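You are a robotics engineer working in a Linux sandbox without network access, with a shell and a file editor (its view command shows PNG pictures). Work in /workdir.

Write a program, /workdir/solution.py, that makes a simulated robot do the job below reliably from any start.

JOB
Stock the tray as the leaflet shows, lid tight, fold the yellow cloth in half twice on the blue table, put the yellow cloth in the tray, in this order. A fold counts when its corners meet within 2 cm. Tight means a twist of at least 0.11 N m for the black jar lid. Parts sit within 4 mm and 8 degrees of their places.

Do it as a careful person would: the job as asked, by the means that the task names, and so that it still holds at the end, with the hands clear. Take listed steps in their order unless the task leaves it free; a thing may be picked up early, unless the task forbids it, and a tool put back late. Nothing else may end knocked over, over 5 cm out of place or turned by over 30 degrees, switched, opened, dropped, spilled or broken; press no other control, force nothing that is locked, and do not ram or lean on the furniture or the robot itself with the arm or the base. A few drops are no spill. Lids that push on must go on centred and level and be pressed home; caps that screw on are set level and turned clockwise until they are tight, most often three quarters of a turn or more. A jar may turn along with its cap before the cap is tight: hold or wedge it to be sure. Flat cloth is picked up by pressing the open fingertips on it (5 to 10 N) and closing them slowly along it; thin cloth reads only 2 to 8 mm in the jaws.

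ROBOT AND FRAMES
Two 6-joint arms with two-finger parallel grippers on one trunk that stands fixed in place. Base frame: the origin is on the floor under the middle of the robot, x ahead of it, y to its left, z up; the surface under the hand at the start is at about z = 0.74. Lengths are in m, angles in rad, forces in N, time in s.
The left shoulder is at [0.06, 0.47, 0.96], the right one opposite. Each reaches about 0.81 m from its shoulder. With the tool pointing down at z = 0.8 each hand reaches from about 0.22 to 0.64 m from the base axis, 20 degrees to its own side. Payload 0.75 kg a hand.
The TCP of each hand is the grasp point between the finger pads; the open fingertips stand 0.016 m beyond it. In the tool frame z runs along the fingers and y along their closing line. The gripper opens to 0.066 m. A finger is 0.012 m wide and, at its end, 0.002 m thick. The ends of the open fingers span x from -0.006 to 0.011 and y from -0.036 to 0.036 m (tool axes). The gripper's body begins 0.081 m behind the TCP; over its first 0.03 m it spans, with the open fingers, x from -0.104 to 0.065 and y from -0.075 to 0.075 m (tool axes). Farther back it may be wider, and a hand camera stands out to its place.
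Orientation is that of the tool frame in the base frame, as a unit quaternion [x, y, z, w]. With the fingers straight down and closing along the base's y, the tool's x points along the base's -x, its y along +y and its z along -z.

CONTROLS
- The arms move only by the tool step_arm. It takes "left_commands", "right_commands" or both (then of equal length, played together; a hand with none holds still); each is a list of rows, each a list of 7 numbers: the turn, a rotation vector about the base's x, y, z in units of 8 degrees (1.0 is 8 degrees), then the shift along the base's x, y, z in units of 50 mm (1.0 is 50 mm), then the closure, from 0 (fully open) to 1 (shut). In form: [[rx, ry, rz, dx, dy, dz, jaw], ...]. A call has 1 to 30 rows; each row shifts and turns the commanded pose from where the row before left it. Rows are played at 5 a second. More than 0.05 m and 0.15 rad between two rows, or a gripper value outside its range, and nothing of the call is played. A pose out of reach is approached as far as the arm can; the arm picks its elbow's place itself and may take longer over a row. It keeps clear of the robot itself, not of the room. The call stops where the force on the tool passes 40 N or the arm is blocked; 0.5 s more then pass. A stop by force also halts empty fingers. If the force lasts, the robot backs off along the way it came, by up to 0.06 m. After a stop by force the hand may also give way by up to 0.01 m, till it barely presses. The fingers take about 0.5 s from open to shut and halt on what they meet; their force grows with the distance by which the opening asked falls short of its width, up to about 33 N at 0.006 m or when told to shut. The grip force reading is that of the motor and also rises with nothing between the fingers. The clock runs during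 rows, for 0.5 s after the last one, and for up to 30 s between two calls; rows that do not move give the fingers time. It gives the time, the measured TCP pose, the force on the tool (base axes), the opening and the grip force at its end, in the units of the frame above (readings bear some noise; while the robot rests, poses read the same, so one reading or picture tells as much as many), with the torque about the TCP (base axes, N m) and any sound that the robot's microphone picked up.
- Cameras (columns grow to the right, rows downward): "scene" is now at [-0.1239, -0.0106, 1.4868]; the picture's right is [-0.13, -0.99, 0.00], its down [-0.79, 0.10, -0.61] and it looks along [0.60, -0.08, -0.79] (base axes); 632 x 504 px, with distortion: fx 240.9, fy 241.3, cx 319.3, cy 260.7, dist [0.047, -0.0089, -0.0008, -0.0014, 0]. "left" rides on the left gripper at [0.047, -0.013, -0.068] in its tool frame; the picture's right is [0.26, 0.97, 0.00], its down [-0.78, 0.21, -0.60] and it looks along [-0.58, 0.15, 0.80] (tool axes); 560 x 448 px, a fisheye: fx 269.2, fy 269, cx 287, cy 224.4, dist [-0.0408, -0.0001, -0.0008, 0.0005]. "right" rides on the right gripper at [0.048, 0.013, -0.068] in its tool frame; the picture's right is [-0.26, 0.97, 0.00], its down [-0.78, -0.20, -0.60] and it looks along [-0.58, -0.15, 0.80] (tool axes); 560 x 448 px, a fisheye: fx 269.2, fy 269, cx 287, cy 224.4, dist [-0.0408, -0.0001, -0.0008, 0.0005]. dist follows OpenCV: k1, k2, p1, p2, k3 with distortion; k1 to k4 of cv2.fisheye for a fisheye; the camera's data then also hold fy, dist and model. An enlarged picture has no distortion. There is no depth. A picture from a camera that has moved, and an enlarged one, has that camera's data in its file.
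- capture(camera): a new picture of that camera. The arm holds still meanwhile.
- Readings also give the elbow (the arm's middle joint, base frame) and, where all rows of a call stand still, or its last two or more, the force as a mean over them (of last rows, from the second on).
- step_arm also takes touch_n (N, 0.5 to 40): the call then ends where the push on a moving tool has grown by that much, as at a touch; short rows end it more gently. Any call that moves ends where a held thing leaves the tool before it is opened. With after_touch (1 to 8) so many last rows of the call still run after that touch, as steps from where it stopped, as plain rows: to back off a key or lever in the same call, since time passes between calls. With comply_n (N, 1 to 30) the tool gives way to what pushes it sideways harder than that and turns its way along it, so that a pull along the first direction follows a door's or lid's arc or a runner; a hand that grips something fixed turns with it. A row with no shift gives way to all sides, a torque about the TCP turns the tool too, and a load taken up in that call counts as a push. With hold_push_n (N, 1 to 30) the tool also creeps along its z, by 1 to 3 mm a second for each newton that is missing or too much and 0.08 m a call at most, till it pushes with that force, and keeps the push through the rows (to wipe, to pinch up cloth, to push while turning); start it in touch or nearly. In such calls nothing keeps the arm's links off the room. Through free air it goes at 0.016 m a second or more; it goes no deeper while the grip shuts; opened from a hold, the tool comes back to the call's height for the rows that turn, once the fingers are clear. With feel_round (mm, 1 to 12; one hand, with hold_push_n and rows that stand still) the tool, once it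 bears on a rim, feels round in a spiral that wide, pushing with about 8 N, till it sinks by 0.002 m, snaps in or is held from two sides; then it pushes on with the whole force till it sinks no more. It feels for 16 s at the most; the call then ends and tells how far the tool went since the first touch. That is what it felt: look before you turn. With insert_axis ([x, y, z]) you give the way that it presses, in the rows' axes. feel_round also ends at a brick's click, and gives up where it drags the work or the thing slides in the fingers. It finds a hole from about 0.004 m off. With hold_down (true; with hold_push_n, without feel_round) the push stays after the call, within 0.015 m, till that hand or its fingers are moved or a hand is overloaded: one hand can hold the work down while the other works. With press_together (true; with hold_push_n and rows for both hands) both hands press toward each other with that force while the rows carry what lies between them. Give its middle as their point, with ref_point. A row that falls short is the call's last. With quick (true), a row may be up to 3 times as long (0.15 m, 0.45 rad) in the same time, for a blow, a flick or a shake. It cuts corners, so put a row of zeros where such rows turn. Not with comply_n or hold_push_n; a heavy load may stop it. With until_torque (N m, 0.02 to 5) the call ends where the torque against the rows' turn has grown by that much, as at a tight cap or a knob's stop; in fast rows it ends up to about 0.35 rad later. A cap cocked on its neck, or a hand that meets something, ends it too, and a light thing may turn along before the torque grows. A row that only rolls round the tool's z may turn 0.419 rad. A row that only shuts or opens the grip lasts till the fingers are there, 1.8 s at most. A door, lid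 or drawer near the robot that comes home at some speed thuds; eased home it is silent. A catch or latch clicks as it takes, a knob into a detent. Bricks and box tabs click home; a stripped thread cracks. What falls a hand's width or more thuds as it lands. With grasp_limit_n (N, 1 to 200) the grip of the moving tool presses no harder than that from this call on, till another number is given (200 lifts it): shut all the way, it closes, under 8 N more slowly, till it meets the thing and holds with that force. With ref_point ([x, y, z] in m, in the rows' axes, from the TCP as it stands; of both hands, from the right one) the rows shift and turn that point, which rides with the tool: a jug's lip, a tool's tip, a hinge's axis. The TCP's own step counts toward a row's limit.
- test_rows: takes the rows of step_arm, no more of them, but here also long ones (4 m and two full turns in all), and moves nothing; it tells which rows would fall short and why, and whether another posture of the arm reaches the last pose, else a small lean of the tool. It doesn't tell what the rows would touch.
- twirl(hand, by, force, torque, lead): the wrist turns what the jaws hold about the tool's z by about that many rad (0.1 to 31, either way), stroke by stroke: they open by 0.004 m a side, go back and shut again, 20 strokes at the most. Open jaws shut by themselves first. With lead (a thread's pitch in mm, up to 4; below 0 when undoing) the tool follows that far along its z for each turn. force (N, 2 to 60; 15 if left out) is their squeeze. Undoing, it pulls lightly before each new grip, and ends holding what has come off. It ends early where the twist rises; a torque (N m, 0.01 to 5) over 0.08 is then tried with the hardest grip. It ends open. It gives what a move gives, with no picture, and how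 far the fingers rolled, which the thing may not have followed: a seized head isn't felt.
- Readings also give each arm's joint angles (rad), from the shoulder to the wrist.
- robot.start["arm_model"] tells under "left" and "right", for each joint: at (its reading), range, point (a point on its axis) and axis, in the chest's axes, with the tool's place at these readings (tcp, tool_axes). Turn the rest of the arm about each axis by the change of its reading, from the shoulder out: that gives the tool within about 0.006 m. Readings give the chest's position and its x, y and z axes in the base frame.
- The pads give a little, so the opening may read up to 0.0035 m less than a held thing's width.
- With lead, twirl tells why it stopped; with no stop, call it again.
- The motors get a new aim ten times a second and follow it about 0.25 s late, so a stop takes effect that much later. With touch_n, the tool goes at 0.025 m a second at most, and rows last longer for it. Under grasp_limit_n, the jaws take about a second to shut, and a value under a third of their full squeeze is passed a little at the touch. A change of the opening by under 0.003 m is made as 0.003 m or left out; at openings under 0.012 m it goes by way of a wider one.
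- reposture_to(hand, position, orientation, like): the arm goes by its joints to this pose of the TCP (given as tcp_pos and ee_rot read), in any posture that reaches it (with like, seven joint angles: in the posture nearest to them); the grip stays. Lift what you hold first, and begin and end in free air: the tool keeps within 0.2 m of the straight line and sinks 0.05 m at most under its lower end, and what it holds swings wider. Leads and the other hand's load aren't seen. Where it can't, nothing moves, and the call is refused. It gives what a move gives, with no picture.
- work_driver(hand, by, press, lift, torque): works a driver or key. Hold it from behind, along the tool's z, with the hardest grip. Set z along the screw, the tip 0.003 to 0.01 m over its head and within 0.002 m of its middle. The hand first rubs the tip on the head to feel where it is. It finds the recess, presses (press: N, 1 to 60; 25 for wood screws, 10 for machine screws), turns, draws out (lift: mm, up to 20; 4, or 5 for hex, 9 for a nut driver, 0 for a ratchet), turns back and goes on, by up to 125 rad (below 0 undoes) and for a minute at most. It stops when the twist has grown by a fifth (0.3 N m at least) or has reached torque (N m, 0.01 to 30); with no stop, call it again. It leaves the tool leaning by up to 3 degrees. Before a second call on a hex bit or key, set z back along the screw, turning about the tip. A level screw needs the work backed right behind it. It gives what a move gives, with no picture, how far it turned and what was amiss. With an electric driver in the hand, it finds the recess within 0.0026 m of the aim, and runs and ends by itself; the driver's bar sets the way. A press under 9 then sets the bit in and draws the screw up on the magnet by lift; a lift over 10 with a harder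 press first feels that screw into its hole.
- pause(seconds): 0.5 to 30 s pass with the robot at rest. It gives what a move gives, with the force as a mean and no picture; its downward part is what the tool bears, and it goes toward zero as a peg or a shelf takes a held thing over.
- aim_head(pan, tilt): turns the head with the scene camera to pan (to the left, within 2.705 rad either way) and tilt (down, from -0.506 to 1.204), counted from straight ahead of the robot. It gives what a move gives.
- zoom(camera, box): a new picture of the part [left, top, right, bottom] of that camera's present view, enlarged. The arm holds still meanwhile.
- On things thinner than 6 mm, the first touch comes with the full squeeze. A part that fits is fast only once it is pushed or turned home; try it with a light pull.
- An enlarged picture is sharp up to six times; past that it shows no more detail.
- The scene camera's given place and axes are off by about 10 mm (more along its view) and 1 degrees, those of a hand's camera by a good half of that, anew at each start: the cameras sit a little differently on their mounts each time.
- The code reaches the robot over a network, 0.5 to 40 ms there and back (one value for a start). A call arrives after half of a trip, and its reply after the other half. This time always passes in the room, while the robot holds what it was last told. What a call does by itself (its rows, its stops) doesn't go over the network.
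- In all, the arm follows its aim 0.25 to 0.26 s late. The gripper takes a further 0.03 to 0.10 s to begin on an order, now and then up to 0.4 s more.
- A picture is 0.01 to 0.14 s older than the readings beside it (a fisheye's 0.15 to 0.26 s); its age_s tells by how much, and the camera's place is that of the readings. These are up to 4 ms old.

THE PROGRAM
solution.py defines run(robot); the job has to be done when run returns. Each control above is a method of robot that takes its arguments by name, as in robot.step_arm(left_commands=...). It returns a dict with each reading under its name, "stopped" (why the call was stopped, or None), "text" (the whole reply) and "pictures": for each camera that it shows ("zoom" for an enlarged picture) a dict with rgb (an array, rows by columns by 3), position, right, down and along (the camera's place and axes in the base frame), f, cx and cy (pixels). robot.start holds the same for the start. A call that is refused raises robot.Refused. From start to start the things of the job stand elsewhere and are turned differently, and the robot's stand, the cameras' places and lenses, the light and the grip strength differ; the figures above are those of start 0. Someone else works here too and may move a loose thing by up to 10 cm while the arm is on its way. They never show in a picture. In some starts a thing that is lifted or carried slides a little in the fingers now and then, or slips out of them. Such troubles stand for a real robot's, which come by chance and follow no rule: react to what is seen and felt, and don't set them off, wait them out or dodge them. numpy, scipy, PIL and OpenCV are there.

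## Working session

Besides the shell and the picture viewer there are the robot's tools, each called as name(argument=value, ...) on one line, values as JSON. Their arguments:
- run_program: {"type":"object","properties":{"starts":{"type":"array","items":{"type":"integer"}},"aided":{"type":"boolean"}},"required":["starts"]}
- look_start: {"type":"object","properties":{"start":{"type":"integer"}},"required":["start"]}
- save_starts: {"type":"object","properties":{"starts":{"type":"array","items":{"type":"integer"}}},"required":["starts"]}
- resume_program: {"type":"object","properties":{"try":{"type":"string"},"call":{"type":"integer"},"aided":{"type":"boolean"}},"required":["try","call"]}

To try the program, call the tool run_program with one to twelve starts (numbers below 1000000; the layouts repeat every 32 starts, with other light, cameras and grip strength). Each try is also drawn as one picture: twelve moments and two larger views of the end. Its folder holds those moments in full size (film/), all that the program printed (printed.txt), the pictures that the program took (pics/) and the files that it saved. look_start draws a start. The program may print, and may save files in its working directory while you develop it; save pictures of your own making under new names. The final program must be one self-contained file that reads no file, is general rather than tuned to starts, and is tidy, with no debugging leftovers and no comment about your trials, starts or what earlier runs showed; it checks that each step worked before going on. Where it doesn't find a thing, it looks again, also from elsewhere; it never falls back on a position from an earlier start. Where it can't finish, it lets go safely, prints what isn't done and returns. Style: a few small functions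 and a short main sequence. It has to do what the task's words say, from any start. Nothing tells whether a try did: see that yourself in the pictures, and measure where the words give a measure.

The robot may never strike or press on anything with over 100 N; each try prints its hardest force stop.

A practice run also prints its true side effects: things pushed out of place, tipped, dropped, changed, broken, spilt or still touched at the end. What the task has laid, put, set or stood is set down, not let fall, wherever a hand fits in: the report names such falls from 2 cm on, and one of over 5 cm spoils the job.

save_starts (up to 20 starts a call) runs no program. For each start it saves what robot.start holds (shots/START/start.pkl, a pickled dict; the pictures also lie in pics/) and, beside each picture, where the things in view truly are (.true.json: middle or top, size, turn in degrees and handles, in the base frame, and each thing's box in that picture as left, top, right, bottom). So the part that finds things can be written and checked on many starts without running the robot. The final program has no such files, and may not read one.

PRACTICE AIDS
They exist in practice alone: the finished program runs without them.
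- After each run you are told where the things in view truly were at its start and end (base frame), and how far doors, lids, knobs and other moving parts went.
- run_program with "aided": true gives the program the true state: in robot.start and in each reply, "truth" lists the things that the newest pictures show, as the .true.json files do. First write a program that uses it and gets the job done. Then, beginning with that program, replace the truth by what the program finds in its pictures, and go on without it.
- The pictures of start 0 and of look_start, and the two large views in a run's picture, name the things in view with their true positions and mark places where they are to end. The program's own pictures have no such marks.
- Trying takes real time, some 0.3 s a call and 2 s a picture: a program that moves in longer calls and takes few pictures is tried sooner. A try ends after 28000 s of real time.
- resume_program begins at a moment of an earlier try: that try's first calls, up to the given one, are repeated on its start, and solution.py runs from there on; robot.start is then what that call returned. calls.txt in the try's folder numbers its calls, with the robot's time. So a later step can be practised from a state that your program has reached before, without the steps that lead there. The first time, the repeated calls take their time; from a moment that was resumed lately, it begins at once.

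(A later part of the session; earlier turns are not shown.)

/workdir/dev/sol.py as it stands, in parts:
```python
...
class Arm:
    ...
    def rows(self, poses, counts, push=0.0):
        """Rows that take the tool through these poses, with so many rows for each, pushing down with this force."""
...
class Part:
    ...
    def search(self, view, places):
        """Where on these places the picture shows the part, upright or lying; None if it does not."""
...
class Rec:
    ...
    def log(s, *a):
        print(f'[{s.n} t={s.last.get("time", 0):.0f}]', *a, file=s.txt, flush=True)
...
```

```bash
cd /workdir; cat > dev/h44.py <<'E'
import re,sys,glob,numpy as np
np.set_printoptions(suppress=True,linewidth=220)
def events(f):
    out=[]
    for l in open(f):
        n=int(l[1:].split()[0]) if l.startswith('[') else 0
        m=re.search(r'\] state (\w+) (\[\[.*?\]\]) (\[.*\])',l)
        if m: out.append((m[1],np.array(eval(m[2]))*1000,eval(m[3].replace('np.float64','')),n))
        m=re.search(r'\] snap (\w+) \((\[\[.*?\]\]), ([0-9.]+)\)',l)
        if m: out.append((m[1],np.array(eval(m[2]))*1000,None,n))
    return out
I=lambda v:str(np.round(v).astype(int).tolist()).replace(' ','').ljust(10)
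if __name__=='__main__':
 for f in sorted(glob.glob(f'runs/{sys.argv[1]}_start*/log.txt')):
  E=events(f); txt=open(f).read(); print(f.split('/')[1],re.search(r'variant (.*)',txt)[1][14:], re.findall(r'\] trouble (.*)',txt))
  for i,e in enumerate(E):
    if e[0]=='fold1':
        c=e[1]; o=np.argsort(c[:,1])[::-1]; l,r=sorted(o[:2],key=lambda k:c[k,2]),sorted(o[2:],key=lambda k:c[k,2]); print('   fold1 top-bottom L',I((c[l[1]]-c[l[0]])[:2]),'R',I((c[r[1]]-c[r[0]])[:2]))
    if not e[0].startswith('flat'): continue
    c=e[1]; o=np.argsort(c[:,0]); near,far=o[:2],o[2:]
    if e[0]=='flat1': near,far=near[np.argsort(-c[near,1])],far[np.argsort(-c[far,1])]
    else: near,far=near[np.argsort(c[near,2])],far[np.argsort(c[far,2])]
    print('  ',e[0],'len',I(c[far,0]-c[near,0]),'' if e[0]=='flat1' else 'B-A near '+I((c[near[1]]-c[near[0]])[:2])+' far '+I((c[far[1]]-c[far[0]])[:2]))
    for s in E[i+1:]:
        d=s[1]
        if s[0] in('down','closed','risen'):
            t=np.array([a[1] for a in s[2]])*1000; tt=t if e[0]=='flat1' else t[[0,0]]
            print('      ',s[0].ljust(7),'pred',I(d[near,0]+d[far,0]-2*tt[:,0]),'moved',I(d[near,0]-c[near,0]),I(d[far,0]-c[far,0]),'lat',I(d[near,1]-d[far,1]),'w',[round(a[2]*1000,1) for a in s[2]] if s[0]!='down' else [a[3] for a in s[2]])
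        elif s[0] in('hang','drawn','low','fold1','fold2','stow1','end'):
            g=d[near]-d[far]
            if s[0]=='end': g=np.c_[-g[:,1],g[:,0],g[:,2]]
            print('      ',s[0].ljust(7),I(g[0]),I(g[1]),'' if e[0]=='flat1' else 'worst %d'%max(np.linalg.norm((d[a]-d[b])[:2]) for a in range(4) for b in range(a)))
            if s[0] in('fold1','end'): break
        else: break
E
python3 dev/h44.py 044
```

```text
044_start194  'hang1': 1, 'high': True} []
   flat1 len [298,304]  
       down    pred [-10,-6]   moved [0,1]      [0,0]      lat [-22,-21]  w [-0.47, 0.18]
       closed  pred [-12,-2]   moved [10,15]    [-15,-12]  lat [-23,-21]  w [4.4, 4.2]
       risen   pred [-11,-4]   moved [29,29]    [-33,-31]  lat [-21,-19]  w [1.9, 1.9]
       hang    [-14,-13,-6] [-19,-8,-8] 
       drawn   [-1,-15,5] [-1,-3,13] 
       low     [-1,-15,5] [-2,-3,12] 
       fold1   [-1,-16,5] [-2,-3,12] 
   fold1 top-bottom L [-1,-16]   R [-2,-3]   
   flat2 len [314,303]  B-A near [-3,2]     far [-14,0]   
       down    pred [6,-12]    moved [2,2]      [0,-1]     lat [-17,-15]  w [0.06, 0.33]
       closed  pred [11,-7]    moved [16,15]    [-12,-12]  lat [-18,-15]  w [6.9, 9.2]
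       risen   pred [2,-11]    moved [27,32]    [-33,-34]  lat [-21,-18]  w [1.9, 2.9]
       hang    [2,-4,-1]  [-38,-6,-11] worst 48
       drawn   [-4,-9,-9] [-17,-11,9] worst 74
       hang    [9,-6,0]   [-40,-9,-11] worst 70
       drawn   [-2,-9,-8] [-17,-12,8] worst 84
       low     [-2,-9,-9] [-17,-11,9] worst 83
       fold2   [-1,-9,-8] [-17,-11,8] worst 83
       stow1   [-2,-9,-9] [-14,-9,9] worst 81
       end     [0,-10,-9] [-2,0,4]   worst 67
044_start196  'hang1': 1, 'high': True} []
   flat1 len [302,296]  
       down    pred [17,-1]    moved [0,1]      [0,0]      lat [-25,-27]  w [-0.31, 0.25]
       closed  pred [17,-3]    moved [11,13]    [-13,-15]  lat [-30,-24]  w [4.3, 4.3]
       risen   pred [14,-3]    moved [26,32]    [-34,-33]  lat [-29,-25]  w [1.9, 1.8]
       hang    [-12,-20,8] [-22,-16,-11] 
       drawn   [-1,-22,-1] [5,-6,15]  
       low     [-2,-22,-1] [4,-5,15]  
       fold1   [-2,-22,-2] [4,-5,15]  
   fold1 top-bottom L [2,22]     R [4,-5]    
   flat2 len [290,317]  B-A near [-5,-4]    far [22,-1]   
       down    pred [-7,11]    moved [0,1]      [0,0]      lat [-5,-7]    w [0.01, 0.32]
       closed  pred [-4,14]    moved [18,19]    [-16,-16]  lat [-2,-5]    w [7.0, 7.9]
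       risen   pred [5,22]     moved [42,42]    [-34,-34]  lat [10,8]     w [2.2, 3.0]
       hang    [1,25,-7]  [-16,20,14] worst 40
       drawn   [-17,22,-4] [7,20,13]  worst 33
       hang    [2,24,-5]  [-13,21,14] worst 39
       drawn   [-17,22,-5] [6,19,13]  worst 32
       low     [-16,21,-5] [7,20,12]  worst 32
       fold2   [-16,21,-5] [7,19,12]  worst 32
       stow1   [-14,22,-5] [7,19,14]  worst 32
       end     [-15,17,-4] [7,19,11]  worst 28
044_start197  'hang1': 1, 'high': True} []
044_start200  'hang1': 0, 'high': True} []
   fold1 top-bottom L [-4,3]     R [8,11]    
   flat2 len [314,307]  B-A near [11,-8]    far [4,3]     
       down    pred [-4,11]    moved [1,1]      [0,0]      lat [-11,-22]  w [-0.17, 0.31]
       closed  pred [-1,12]    moved [16,15]    [-11,-12]  lat [-10,-21]  w [5.2, 3.4]
       risen   pred [0,14]     moved [20,20]    [-32,-33]  lat [-10,-18]  w [2.6, 3.2]
       hang    [-3,8,-1]  [-14,-13,4] worst 19
       drawn   [-3,3,4]   [-6,-15,7] worst 16
       hang    [-3,9,-1]  [-13,-11,3] worst 17
       drawn   [-3,2,3]   [-7,-16,6] worst 17
       low     [-3,2,3]   [-6,-16,6] worst 17
       fold2   [-3,2,3]   [-6,-16,6] worst 17
       stow1   [-2,2,3]   [-2,-16,6] worst 16
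       end     [-3,2,3]   [8,-16,8]  worst 20
044_start202  'hang1': 0, 'high': True} []
   fold1 top-bottom L [-2,10]    R [5,3]     
   flat2 len [300,305]  B-A near [4,-3]     far [9,3]     
       down    pred [-25,-11]  moved [1,2]      [2,2]      lat [-8,-15]   w [0.07, 0.59]
       closed  pred [-22,-8]   moved [17,18]    [-8,-8]    lat [-6,-13]   w [8.7, 3.8]
       risen   pred [-19,-6]   moved [36,37]    [-35,-36]  lat [1,-7]     w [8.4, 2.9]
       hang    [-22,4,-9] [-28,7,15] worst 60
       drawn   [-3,14,10] [9,9,2]    worst 97
       hang    [-15,3,-2] [-27,6,12] worst 88
       drawn   [-1,13,10] [9,9,2]    worst 101
       low     [-3,12,7]  [8,9,1]    worst 101
       fold2   [-2,13,8]  [7,9,2]    worst 101
       stow1   [-2,12,8]  [10,9,1]   worst 102
       end     [0,4,6]    [15,-1,2]  worst 89
044_start204  'hang1': 0, 'high': True} []
   fold1 top-bottom L [-10,-3]   R [-12,2]   
   flat2 len [309,310]  B-A near [1,14]     far [2,-8]    
       down    pred [-3,2]     moved [0,1]      [0,1]      lat [-26,-3]   w [-0.37, 0.39]
       closed  pred [1,5]      moved [14,15]    [-10,-10]  lat [-27,-6]   w [4.3, 3.7]
       risen   pred [0,7]      moved [23,26]    [-34,-33]  lat [-28,-6]   w [4.0, 3.7]
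       hang    [-10,-18,-7] [-14,12,9] worst 25
       drawn   [-10,-19,5] [6,6,19]   worst 21
       hang    [-13,-19,-5] [-14,9,8]  worst 29
       drawn   [-10,-18,5] [5,5,17]   worst 20
       low     [-10,-19,5] [4,5,17]   worst 21
       fold2   [-10,-19,5] [5,6,17]   worst 21
       stow1   [-11,-18,5] [5,6,16]   worst 21
       end     [-3,-16,6] [5,9,16]   worst 19
044_start206  'hang1': 1, 'high': False} []
   flat1 len [305,303]  
       down    pred [-6,-7]    moved [2,0]      [0,0]      lat [-18,-25]  w [-0.87, 0.14]
       closed  pred [-12,-6]   moved [17,13]    [-23,-14]  lat [-22,-27]  w [2.0, 2.0]
       risen   pred [-7,-9]    moved [31,26]    [-40,-36]  lat [-15,-21]  w [2.0, 2.0]
       hang    [-29,-9,-2] [-8,-12,-5] 
       drawn   [-2,-9,17] [-2,-7,6]  
       low     [-2,-9,18] [-2,-8,6]  
       fold1   [-2,-9,18] [-2,-8,6]  
   fold1 top-bottom L [-2,-9]    R [-2,-8]   
   flat2 len [311,309]  B-A near [-7,3]     far [-9,1]    
       down    pred [1,-15]    moved [1,1]      [0,0]      lat [-8,-7]    w [-0.04, 0.25]
       closed  pred [-1,-17]   moved [13,12]    [-14,-13]  lat [-9,-7]    w [8.9, 6.6]
       risen   pred [-4,-20]   moved [32,32]    [-42,-42]  lat [0,2]      w [2.6, 2.6]
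       hang    [-1,3,4]   [-25,15,-9] worst 29
       drawn   [0,4,-3]   [-13,2,7]  worst 13
       hang    [0,2,3]    [-19,10,-2] worst 21
       drawn   [0,5,-3]   [-14,2,8]  worst 14
       low     [0,5,-3]   [-13,2,7]  worst 13
       fold2   [0,5,-3]   [-12,2,7]  worst 12
       stow1   [0,5,-3]   [-12,2,7]  worst 13
       end     [1,4,-4]   [-4,1,10]  worst 8
044_start27  'hang1': 1, 'high': True} []
   flat1 len [308,316]  
       down    pred [4,9]      moved [3,1]      [0,0]      lat [-16,-8]   w [-0.9, 0.24]
       closed  pred [8,10]     moved [17,13]    [-13,-15]  lat [-16,-8]   w [2.0, 2.0]
       risen   pred [14,10]    moved [30,27]    [-30,-32]  lat [-13,-5]   w [2.0, 2.0]
       hang    [-11,-6,9] [-23,1,0]  
       drawn   [6,-8,2]   [-2,5,3]   
       low     [6,-8,2]   [-2,4,3]   
       fold1   [6,-8,2]   [-2,4,3]   
   fold1 top-bottom L [6,-8]     R [-2,4]    
   flat2 len [311,300]  B-A near [4,3]      far [-7,-9]   
       down    pred [5,3]      moved [0,0]      [0,1]      lat [-21,-10]  w [-0.38, 0.52]
       closed  pred [13,6]     moved [17,17]    [-14,-18]  lat [-21,-10]  w [3.9, 3.9]
       risen   pred [19,7]     moved [33,33]    [-33,-42]  lat [-8,1]     w [3.5, 3.9]
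       hang    [5,6,9]    [-16,19,6] worst 24
       drawn   [7,5,-1]   [-4,9,11]  worst 17
       hang    [3,5,10]   [-16,19,11] worst 24
       drawn   [7,5,-1]   [-4,9,10]  worst 17
       low     [7,4,0]    [-4,9,10]  worst 17
       fold2   [7,5,0]    [-3,9,10]  worst 16
       stow1   [12,2,-1]  [3,8,11]   worst 19
       end     [16,6,-1]  [10,7,12]  worst 24
044_start28  'hang1': 1, 'high': True} []
   flat1 len [309,310]  
       down    pred [5,3]      moved [1,1]      [0,0]      lat [-19,-14]  w [-0.3, 0.1]
       closed  pred [-2,1]     moved [11,13]    [-16,-15]  lat [-20,-14]  w [2.3, 2.0]
       risen   pred [-2,1]     moved [26,26]    [-34,-32]  lat [-17,-12]  w [2.2, 2.0]
       hang    [-15,-6,9] [-27,-3,5] 
       drawn   [5,-9,12]  [3,0,11]   
       low     [5,-8,12]  [2,-1,11]  
       fold1   [5,-8,12]  [2,0,11]   
   fold1 top-bottom L [5,-8]     R [2,0]     
   flat2 len [315,307]  B-A near [-1,-3]    far [-9,-4]   
       down    pred [-3,-12]   moved [0,1]      [0,0]      lat [-30,-27]  w [-0.11, 0.11]
       closed  pred [-1,-15]   moved [17,18]    [-18,-23]  lat [-38,-32]  w [3.7, 7.8]
       risen   pred [4,-20]    moved [38,39]    [-33,-48]  lat [-26,-21]  w [3.1, 7.4]
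       hang    [0,0,24]   [-33,11,3] worst 34
       drawn   [21,0,5]   [-3,-4,16] worst 24
       hang    [1,-3,23]  [-22,13,7] worst 25
       drawn   [21,-1,4]  [-4,-7,15] worst 24
       low     [20,0,4]   [-4,-7,16] worst 25
       fold2   [20,0,4]   [-3,-7,15] worst 24
       stow1   [21,-1,4]  [-1,-7,15] worst 24
       end     [22,2,1]   [13,-6,15] worst 24
044_start29  'hang1': 1, 'high': True} []
   flat1 len [307,304]  
       down    pred [0,-10]    moved [1,1]      [0,0]      lat [-17,-35]  w [-0.72, -0.01]
       closed  pred [-1,-10]   moved [13,12]    [-15,-14]  lat [-19,-31]  w [2.3, 2.1]
       risen   pred [4,-14]    moved [28,28]    [-32,-32]  lat [-13,-30]  w [2.3, 2.1]
       hang    [-33,-9,12] [-8,-17,-10] 
       drawn   [6,-4,17]  [-11,-17,9] 
       low     [7,-3,17]  [-11,-16,8] 
       fold1   [7,-4,18]  [-10,-17,8] 
   fold1 top-bottom L [7,-4]     R [-10,-17] 
   flat2 len [297,309]  B-A near [-15,11]   far [-3,-7]   
       down    pred [10,-8]    moved [2,2]      [0,0]      lat [-21,-2]   w [-0.18, 0.13]
       closed  pred [21,-2]    moved [20,20]    [-10,-15]  lat [-19,-1]   w [3.5, 6.4]
       risen   pred [26,3]     moved [40,41]    [-32,-38]  lat [-6,11]    w [3.2, 4.1]
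       hang    [-2,11,42] [-32,19,12] worst 37
       drawn   [38,10,12] [4,6,19]   worst 39
       hang    [-8,9,43]  [-28,16,14] worst 32
       drawn   [40,7,12]  [4,5,20]   worst 40
       low     [39,9,12]  [4,5,20]   worst 40
       fold2   [39,9,12]  [4,5,20]   worst 40
       stow1   [40,9,11]  [6,5,19]   worst 41
       end     [45,8,7]   [18,9,18]  worst 45
044_start30  'hang1': 1, 'high': False} []
   flat1 len [306,309]  
       down    pred [-1,-11]   moved [0,1]      [0,0]      lat [-21,-16]  w [-0.11, 0.02]
       closed  pred [-14,-10]  moved [12,15]    [-27,-13]  lat [-29,-21]  w [2.1, 1.9]
       risen   pred [-9,-11]   moved [28,26]    [-41,-32]  lat [-19,-15]  w [2.1, 1.9]
       hang    [-13,-18,-5] [-8,-7,-3] 
       drawn   [-7,-15,7] [-2,-6,7]  
       low     [-7,-16,7] [-2,-6,7]  
       fold1   [-8,-16,7] [-2,-6,7]  
   fold1 top-bottom L [-8,-16]   R [-2,-6]   
   flat2 len [314,303]  B-A near [-5,1]     far [-16,6]   
       down    pred [-5,-27]   moved [2,1]      [0,0]      lat [-3,-7]    w [-0.41, 0.31]
       closed  pred [-4,-28]   moved [17,18]    [-12,-16]  lat [-4,-9]    w [3.3, 4.0]
       risen   pred [-6,-29]   moved [28,30]    [-40,-44]  lat [-7,-11]   w [2.9, 3.4]
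       hang    [-4,2,-2]  [-13,3,-16] worst 13
       drawn   [-6,2,2]   [-16,-4,9] worst 22
       hang    [-5,0,-1]  [-14,-1,-11] worst 18
       drawn   [-5,0,5]   [-14,-5,10] worst 22
       low     [-5,-1,5]  [-14,-5,9] worst 22
       fold2   [-5,-1,5]  [-14,-5,9] worst 22
       stow1   [-5,0,4]   [-16,-3,8] worst 23
       end     [-4,0,4]   [-7,-4,12] worst 13
044_start31  'hang1': 1, 'high': True} []
   flat1 len [304,281]  
       down    pred [-13,13]   moved [0,1]      [0,0]      lat [-8,-1]    w [-0.58, 0.12]
       closed  pred [-12,17]   moved [13,14]    [-13,-13]  lat [-6,1]     w [1.8, 2.0]
       risen   pred [-6,17]    moved [23,29]    [-32,-31]  lat [-10,-1]   w [1.8, 2.0]
       hang    [-28,8,-7] [-32,13,8] 
       drawn   [-7,-1,11] [21,15,20] 
       low     [-7,-2,11] [20,15,20] 
       fold1   [-6,-1,11] [20,15,20] 
   fold1 top-bottom L [-6,-1]    R [20,15]   
   flat2 len [313,296]  B-A near [15,-19]   far [-2,8]    
       down    pred [-1,14]    moved [0,2]      [0,0]      lat [-1,-28]   w [-0.47, 0.66]
       closed  pred [-1,5]     moved [14,16]    [-13,-22]  lat [-10,-39]  w [2.7, 2.2]
       risen   pred [-2,4]     moved [18,21]    [-52,-62]  lat [-30,-58]  w [2.5, 2.2]
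       hang    [4,-17,-1] [-33,-43,-2] worst 54
       drawn   [-6,-8,-4] [-7,-46,22] worst 46
       hang    [7,-19,-2] [-38,-43,0] worst 57
       drawn   [-7,-12,-4] [-5,-47,23] worst 47
       low     [-7,-12,-4] [-5,-47,23] worst 47
       fold2   [-8,-12,-4] [-2,-48,23] worst 48
       stow1   [-6,-13,-4] [-1,-48,23] worst 48
       end     [5,-14,-4] [25,-42,23] worst 48
```

```bash
cd /workdir; cat > dev/sn44.py <<'E'
import sys,glob,cv2,numpy as np
from h44 import events
run,names,scale=sys.argv[1],sys.argv[2].split(','),float(sys.argv[3]); rows=[]
for s in sys.argv[4:]:
    d=f'runs/{run}_start{s}'; E=events(d+'/log.txt'); row=[]
    for name in names:
        k=-1
        if name[-1] in 'ab': k={'a':0,'b':-1}[name[-1]]; name=name[:-1]
        e=[e for e in E if e[0]==name]
        img=np.zeros((504,632,3),np.uint8)
        if e:
            n=e[k][3]; f=[f for m in range(n,n-3,-1) for f in glob.glob(f'{d}/{m:04d}_snap.png')+glob.glob(f'{d}/p{m:04d}_zoom.png')]
            if f: img=cv2.resize(cv2.imread(f[0]),(632,504))
        cv2.putText(img,f'{s} {name}',(5,495),0,1.0,(0,255,255),2); row.append(cv2.resize(img,None,fx=scale,fy=scale,interpolation=cv2.INTER_AREA))
    rows.append(np.hstack(row))
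cv2.imwrite('/tmp/m.png',np.vstack(rows))
E
python3 dev/sn44.py 044 flat1,risena,fold1,flat2,risenb,fold2 0.5 194 196 206 28 29
```

```text
(no output)
```

View /tmp/m.png

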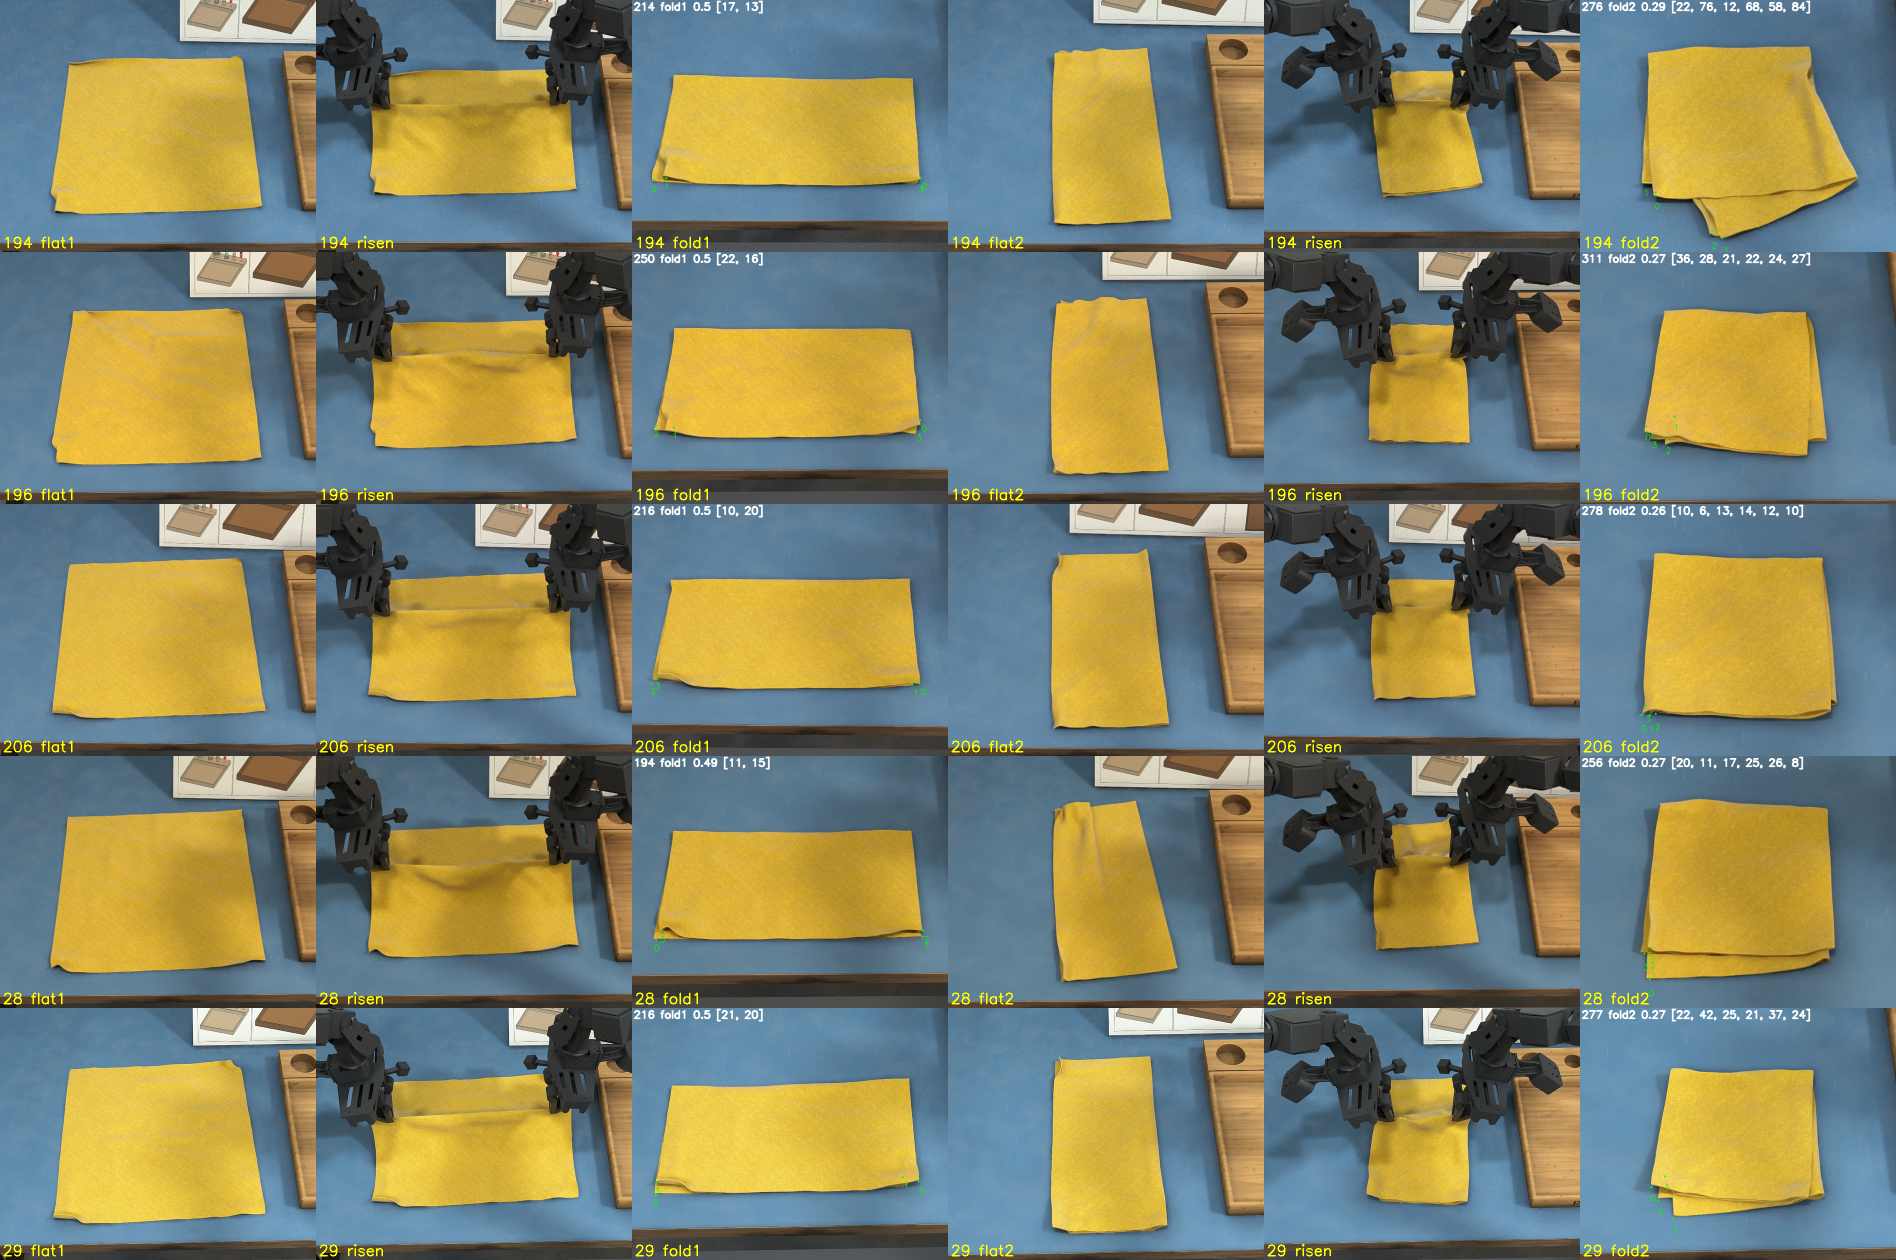

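```bash
cd /workdir; cat > dev/h44b.py <<'E'
from h44 import *
def rot(v,a): a=np.radians(a); return np.c_[v[:,0]*np.cos(a)+v[:,1]*np.sin(a),-v[:,0]*np.sin(a)+v[:,1]*np.cos(a),v[:,2]]
for f in sorted(glob.glob(f'runs/{sys.argv[1]}_start*/log.txt')):
  E=events(f); txt=open(f).read(); N=[e[0] for e in E]
  if 'flat2' not in N: continue
  last=lambda n:E[max(i for i,x in enumerate(N) if x==n)]
  B=set(np.argsort(last('flat1')[1][:,0])[:2]) if 'flat1' in N else set(np.argsort(last('lay')[1][:,0])[2:])
  c=last('flat2')[1]; near=set(np.argsort(c[:,0])[:2]); ALL={0,1,2,3}
  o=[(ALL-B-near).pop(),(B-near).pop(),(B&near).pop(),(near-B).pop()]   # A far, B far, B near, A near
  o=[o[1],o[0],o[3],o[2]]  # hang fold: layers from the bottom: B far, A far, A near, B near
  yaw=float(re.findall(r'ridge left .* (\S+)',txt)[-1]); print(f.split('/')[1],'H1' if 'flat1' in N else 'F1','yaw',yaw,re.findall(r'\] bear \w+ (\[.*?\])',txt)[-2:])
  i0=max(i for i,x in enumerate(N) if x=='flat2'); t=np.array(last('down')[2][0][1])*1000
  r=rot(c[o]-t,yaw); print('    flat   ',*[I(v[:2]) for v in r]); r0=r
  for s in E[i0+1:]:
    d=s[1][o]
    if s[0] in('closed','risen'):
        r=rot(d-np.array(s[2][0][1])*1000,yaw); print('   ',s[0].ljust(7),*[I(v[:2]) for v in r],'pred',I([-r[0,0]+r[1,0],-r[1,0]*0-r[2,0]*-1*-1*0+r[2,0]+r[1,0],r[3,0]+r[1,0]]),[round(a[2]*1000,1) for a in s[2]])
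    if s[0] in('fold2','end'):
        g=d-d[1]
        if s[0]=='end': g=np.c_[-g[:,1],g[:,0],g[:,2]]
        print('   ',s[0].ljust(7),*[I(v[:2]) for v in g],'z',I(d[:,2]-740),'worst %d'%max(np.linalg.norm((d[a]-d[b])[:2]) for a in range(4) for b in range(a)))
E
python3 dev/h44b.py 044; python3 dev/sn44.py 044 fold1,flat2,risenb,hangb,fold2 0.6 202 31 27 30
```

```text
044_start194 H1 yaw 3.2 ['[ 0.9 -0.2 -3.9 -0.2 -0.4  0.5]', '[ 1.9  4.6 -3.5  1.  -0.7 -0.2]']
    flat    [146,25]   [160,24]   [-154,24]  [-157,26] 
    closed  [136,28]   [150,29]   [-136,27]  [-140,29]  pred [14,14,10] [6.9, 9.2]
    risen   [114,23]   [129,23]   [-125,17]  [-123,18]  pred [15,4,6]   [1.9, 2.9]
    fold2   [48,59]    [0,0]      [-1,-9]    [31,48]    z [11,9,1,19] worst 83
    end     [35,48]    [0,0]      [0,-10]    [33,48]    z [17,16,7,21] worst 67
044_start196 H1 yaw 2.0 ['[ 1.1 -2.4 -4.  -1.  -0.5  0.2]', '[ 0.7  1.1 -4.5  0.7 -0.8  0. ]']
    flat    [142,22]   [164,20]   [-148,27]  [-153,23] 
    closed  [127,26]   [149,24]   [-129,33]  [-133,29]  pred [22,20,16] [7.0, 7.9]
    risen   [110,18]   [132,16]   [-103,36]  [-109,32]  pred [22,29,23] [2.2, 3.0]
    fold2   [27,-6]    [0,0]      [11,15]    [7,19]     z [6,10,1,22] worst 32
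    end     [26,-2]    [0,0]      [11,15]    [7,19]     z [11,17,7,28] worst 28
044_start200 F1 yaw 2.8 ['[ 2.6 -2.6 -4.4 -0.6 -0.7  0.4]', '[ 0.7 -0.1 -3.6  1.1 -0.7 -0.2]']
    flat    [160,29]   [156,26]   [-158,31]  [-147,22] 
    closed  [148,34]   [145,32]   [-142,36]  [-133,27]  pred [-3,2,12]  [5.2, 3.4]
    risen   [136,30]   [133,30]   [-129,33]  [-119,24]  pred [-3,3,14]  [2.6, 3.2]
    fold2   [9,7]      [0,0]      [-3,2]     [3,-9]     z [1,8,11,7] worst 17
    end     [8,10]     [0,0]      [-3,2]     [16,-6]    z [7,17,20,15] worst 20
044_start202 F1 yaw 2.7 ['[ 1.   0.4 -2.5 -0.5 -0.4  0.4]', '[ 3.1  3.4 -3.   1.  -1.  -0.1]']
    flat    [146,23]   [137,20]   [-163,27]  [-159,23] 
    closed  [137,24]   [128,21]   [-147,28]  [-142,24]  pred [-9,-20,-15] [8.7, 3.8]
    risen   [114,24]   [106,21]   [-123,32]  [-118,28]  pred [-8,-17,-12] [8.4, 2.9]
    fold2   [38,82]    [0,0]      [-2,13]    [45,91]    z [1,1,9,3]  worst 101
    end     [59,51]    [0,0]      [0,4]      [74,50]    z [7,24,30,9] worst 89
044_start204 F1 yaw 1.9 ['[ 3.1 -2.6 -3.1 -1.2 -0.9  0.6]', '[ 2.7  3.  -2.8  0.8 -0.8 -0.8]']
    flat    [154,34]   [156,26]   [-156,20]  [-154,34] 
    closed  [144,37]   [146,27]   [-141,19]  [-139,31]  pred [2,5,7]    [4.3, 3.7]
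    risen   [127,35]   [130,26]   [-126,15]  [-121,28]  pred [3,4,8]    [4.0, 3.7]
    fold2   [5,9]      [0,0]      [-5,-10]   [5,6]      z [1,3,6,20] worst 21
    end     [1,7]      [0,0]      [-2,-9]    [5,9]      z [7,9,13,25] worst 19
044_start206 H1 yaw 2.0 ['[ 1.7 -3.3 -3.9 -0.7 -0.5  0.7]', '[ 1.9  1.6 -3.7  1.1 -0.7 -0.6]']
    flat    [148,27]   [157,26]   [-154,27]  [-161,31] 
    closed  [134,28]   [143,29]   [-142,30]  [-150,31]  pred [8,1,-7]   [8.9, 6.6]
    risen   [108,20]   [117,21]   [-120,29]  [-127,30]  pred [9,-2,-9]  [2.6, 2.6]
    fold2   [9,9]      [0,0]      [0,5]      [-3,11]    z [1,4,1,8]  worst 12
    end     [2,7]      [0,0]      [1,4]      [-2,8]     z [8,13,9,18] worst 8
044_start27 H1 yaw 3.2 ['[ 1.3 -5.2 -3.  -0.9 -0.9  0.3]', '[ 1.5  3.1 -3.3  0.4 -0.9 -0.4]']
    flat    [153,29]   [160,38]   [-151,34]  [-147,37] 
    closed  [138,36]   [149,44]   [-132,39]  [-127,40]  pred [11,18,22] [3.9, 3.9]
    risen   [118,28]   [134,36]   [-111,41]  [-107,42]  pred [16,24,28] [3.5, 3.9]
    fold2   [16,-2]    [0,0]      [7,5]      [13,7]     z [1,4,4,11] worst 16
    end     [13,2]     [0,0]      [16,6]     [23,9]     z [7,16,15,19] worst 24
044_start28 H1 yaw 5.7 ['[ 0.2 -2.1 -4.7 -0.9 -0.7  0.3]', '[ 2.5  1.4 -4.   0.5 -0.5 -0.5]']
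    flat    [149,19]   [159,22]   [-157,29]  [-158,26] 
    closed  [129,32]   [144,40]   [-138,30]  [-139,27]  pred [15,6,5]   [3.7, 7.8]
    risen   [104,30]   [128,37]   [-117,35]  [-117,31]  pred [25,11,11] [3.1, 7.4]
    fold2   [24,6]     [0,0]      [20,0]     [21,-1]    z [1,1,5,16] worst 24
    end     [11,6]     [0,0]      [22,2]     [24,0]     z [9,14,15,24] worst 24
044_start29 H1 yaw 1.2 ['[ 1.4 -1.8 -3.4 -0.6 -0.6  0.2]', '[ 3.7  3.6 -2.8  1.  -0.6 -0.7]']
    flat    [150,25]   [153,32]   [-144,17]  [-159,28] 
    closed  [137,28]   [145,35]   [-122,21]  [-137,32]  pred [8,23,8]   [3.5, 6.4]
    risen   [117,24]   [126,28]   [-99,27]   [-113,39]  pred [9,28,14]  [3.2, 4.1]
    fold2   [19,16]    [0,0]      [39,9]     [23,21]    z [1,1,13,21] worst 40
    end     [10,10]    [0,0]      [45,8]     [28,19]    z [7,11,18,25] worst 45
044_start30 H1 yaw 2.6 ['[ 2.3 -2.8 -3.9 -0.8 -0.9  0.5]', '[ 2.   2.6 -2.4  1.1 -0.7 -0.3]']
    flat    [139,26]   [154,20]   [-159,31]  [-164,32] 
    closed  [122,28]   [142,22]   [-143,31]  [-147,32]  pred [20,-1,-5] [3.3, 4.0]
    risen   [102,29]   [121,22]   [-125,26]  [-128,28]  pred [20,-3,-6] [2.9, 3.4]
    fold2   [14,11]    [0,0]      [-5,-1]    [0,6]      z [1,1,6,10] worst 22
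    end     [6,9]      [0,0]      [-4,0]     [-1,5]     z [7,9,13,19] worst 13
044_start31 H1 yaw 0.8 ['[ 2.6 -3.8 -3.8 -1.  -0.9  0.4]', '[-2.1  3.3 -3.5  1.2 -1.1 -0.5]']
    flat    [154,35]   [156,27]   [-157,30]  [-142,11] 
    closed  [132,47]   [143,37]   [-143,31]  [-126,11]  pred [11,0,16]  [2.7, 2.2]
    risen   [109,56]   [121,44]   [-122,18]  [-105,1]   pred [12,-1,17] [2.5, 2.2]
    fold2   [11,16]    [0,0]      [-8,-12]   [9,-32]    z [2,8,4,25] worst 48
    end     [4,14]     [0,0]      [5,-14]    [29,-28]   z [7,16,12,30] worst 48
```

View /tmp/m.png

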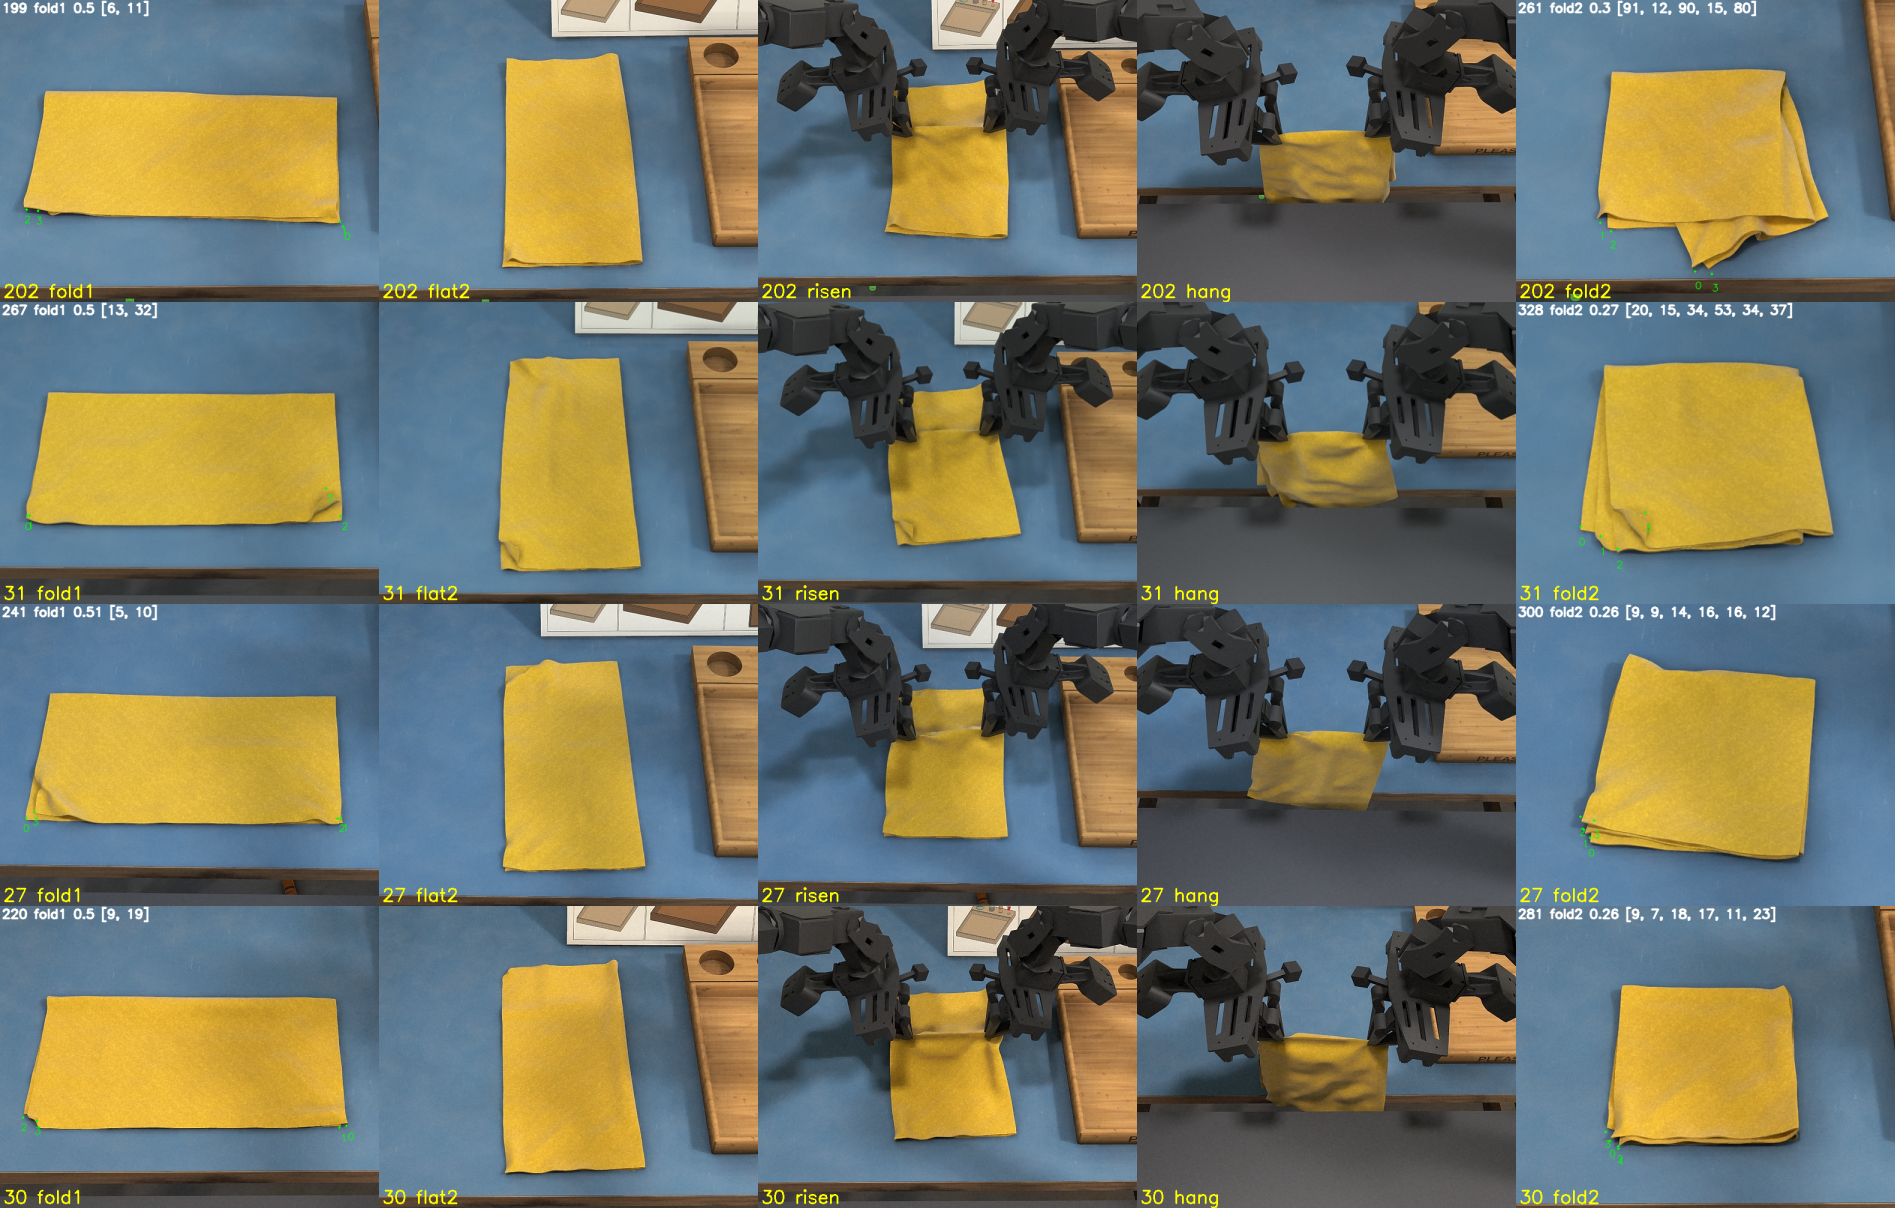

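```bash
cd /workdir; cat exp/gentle.py exp/iron.py; cat > dev/k44.py <<'E'
import sys,glob,cv2,numpy as np
from h44 import events
rows=[]
for s in sys.argv[2:]:
    d=f'runs/{sys.argv[1]}_start{s}'; e=[e for e in events(d+'/log.txt') if e[0]=='flat1'][-1]
    img=cv2.imread(f'{d}/p{e[3]:04d}_zoom.png'); m=(img[...,2].astype(int)-img[...,0]>80)&(img[...,1]>120)
    n,l,st,_=cv2.connectedComponentsWithStats(np.uint8(m)); y,x=np.nonzero(l==1+st[1:,4].argmax()); col=[]
    for dx,dy in((-1,1),(1,1),(-1,-1),(1,-1)):
        k=(dx*x+dy*y).argmax(); cx,cy=x[k]-dx*25,y[k]-dy*25
        c=cv2.getRectSubPix(img,(90,90),(float(cx),float(cy))); col.append(cv2.resize(c,None,fx=2.5,fy=2.5,interpolation=cv2.INTER_CUBIC))
    col=np.vstack(col); cv2.putText(col,s,(5,25),0,0.9,(255,255,255),2); rows.append(col)
cv2.imwrite('/tmp/m.png',np.hstack(rows))
E
python3 dev/k44.py 044 194 196 206 27 28 29 30 31
```

```text
VARIANT={'limit':4000}
def shot(b,k,name):
    b.left.play(b.left.rest()); c=np.array(truth('yellow cloth')['own_corners'])[k]
    v=b.look(c,0.07); draw('snap',v.rgb); trace(name,cloth_truth())
def sweep2(arm,pick,end):
    down=arm.way(-UP).tolist()
    arm.play(arm.rest(5),hold_push_n=7,insert_axis=down)
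    step=arm.nudge(-pick.spot.out*(arm.width/2+0.004)/6)[:6]
    closures,arm.closure,arm.drive[1]=np.linspace(arm.closure,end,7)[1:],end,1
    arm.play([step+[float(c)] for c in closures]+arm.rest(3),hold_push_n=7,insert_axis=down)
    trace('swept',arm.width,arm.reply[arm.side+'_grip_force'])
def run(robot):
    b=resumed(robot); b.park(); o=see_cloth(b); arm=b.right
    shot(b,2,'before')
    tip=min(o.tips(),key=lambda t:length(t.at-o.corners[3]))
    spot=min(o.spots(tip),key=lambda s:s.out[0]); pick=best_pinching(b,arm,[spot])
    for end in (1-0.006/OPEN,1-0.003/OPEN,1.0):
        arm.closure=1-pick.span/OPEN
        b.travel(arm,raised(pick.pose,0.03)); arm.lower(raised(pick.pose,0.005)); sweep2(arm,pick,end)
        arm.move(shifted(pick.pose,(0.03,0.03,0.09))); arm.play(arm.rest(30)); b.look(); trace('lifted',arm.width,arm.reply[arm.side+'_grip_force'],cloth_truth()); arm.play(arm.rest(30))
        arm.move(shifted(pick.pose,(-0.005,0,0.01)),speed=0.1); release(arm); b.park(arm); shot(b,2,'after')
        o=see_cloth(b); tip=min(o.tips(),key=lambda t:length(t.at-o.corners[3]))
        spot=min(o.spots(tip),key=lambda s:s.out[0]); pick=best_pinching(b,arm,[spot])
VARIANT={'limit':4000}
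def shot(b,k,name):
    b.left.move(raised(b.left.pose,0.0)); c=np.array(truth('yellow cloth')['own_corners'])[k]
    v=b.look(c,0.07); draw('snap',v.rgb); trace(name,cloth_truth())
def run(robot):
    b=resumed(robot); b.park(); see_cloth(b); arm=b.left
    for k in (1,0):
        cs=np.array(truth('yellow cloth')['own_corners']); c=cs[k]; out=unit(level(c)-level(cs.mean(0)))
        shot(b,k,'before')
        arm.closure=1.0
        hd=bearing(out)+180 if k==1 else bearing(out)
        hd=wrapped(hd)
        pose=lambda far,z: reaching(arm,tool(level(c+far*out,z),hd))
        b.travel(arm,arm.within_reach(pose(-0.012,0.06))); arm.lower(pose(-0.012,0.004)); arm.press(10,arm.rest(10)); arm.move(pose(-0.012,0.05),pose(-0.012,0.2)); b.park(arm)
        shot(b,k,'pressed')
        b.travel(arm,arm.within_reach(pose(-0.05,0.06))); arm.move(pose(-0.05,0.02)); arm.move(pose(-0.05,0.006),speed=0.05); arm.move(pose(0.02,0.005),speed=0.05);  arm.move(pose(0.02,0.05),pose(0,0.2)); b.park(arm)
        shot(b,k,'stroked')
```

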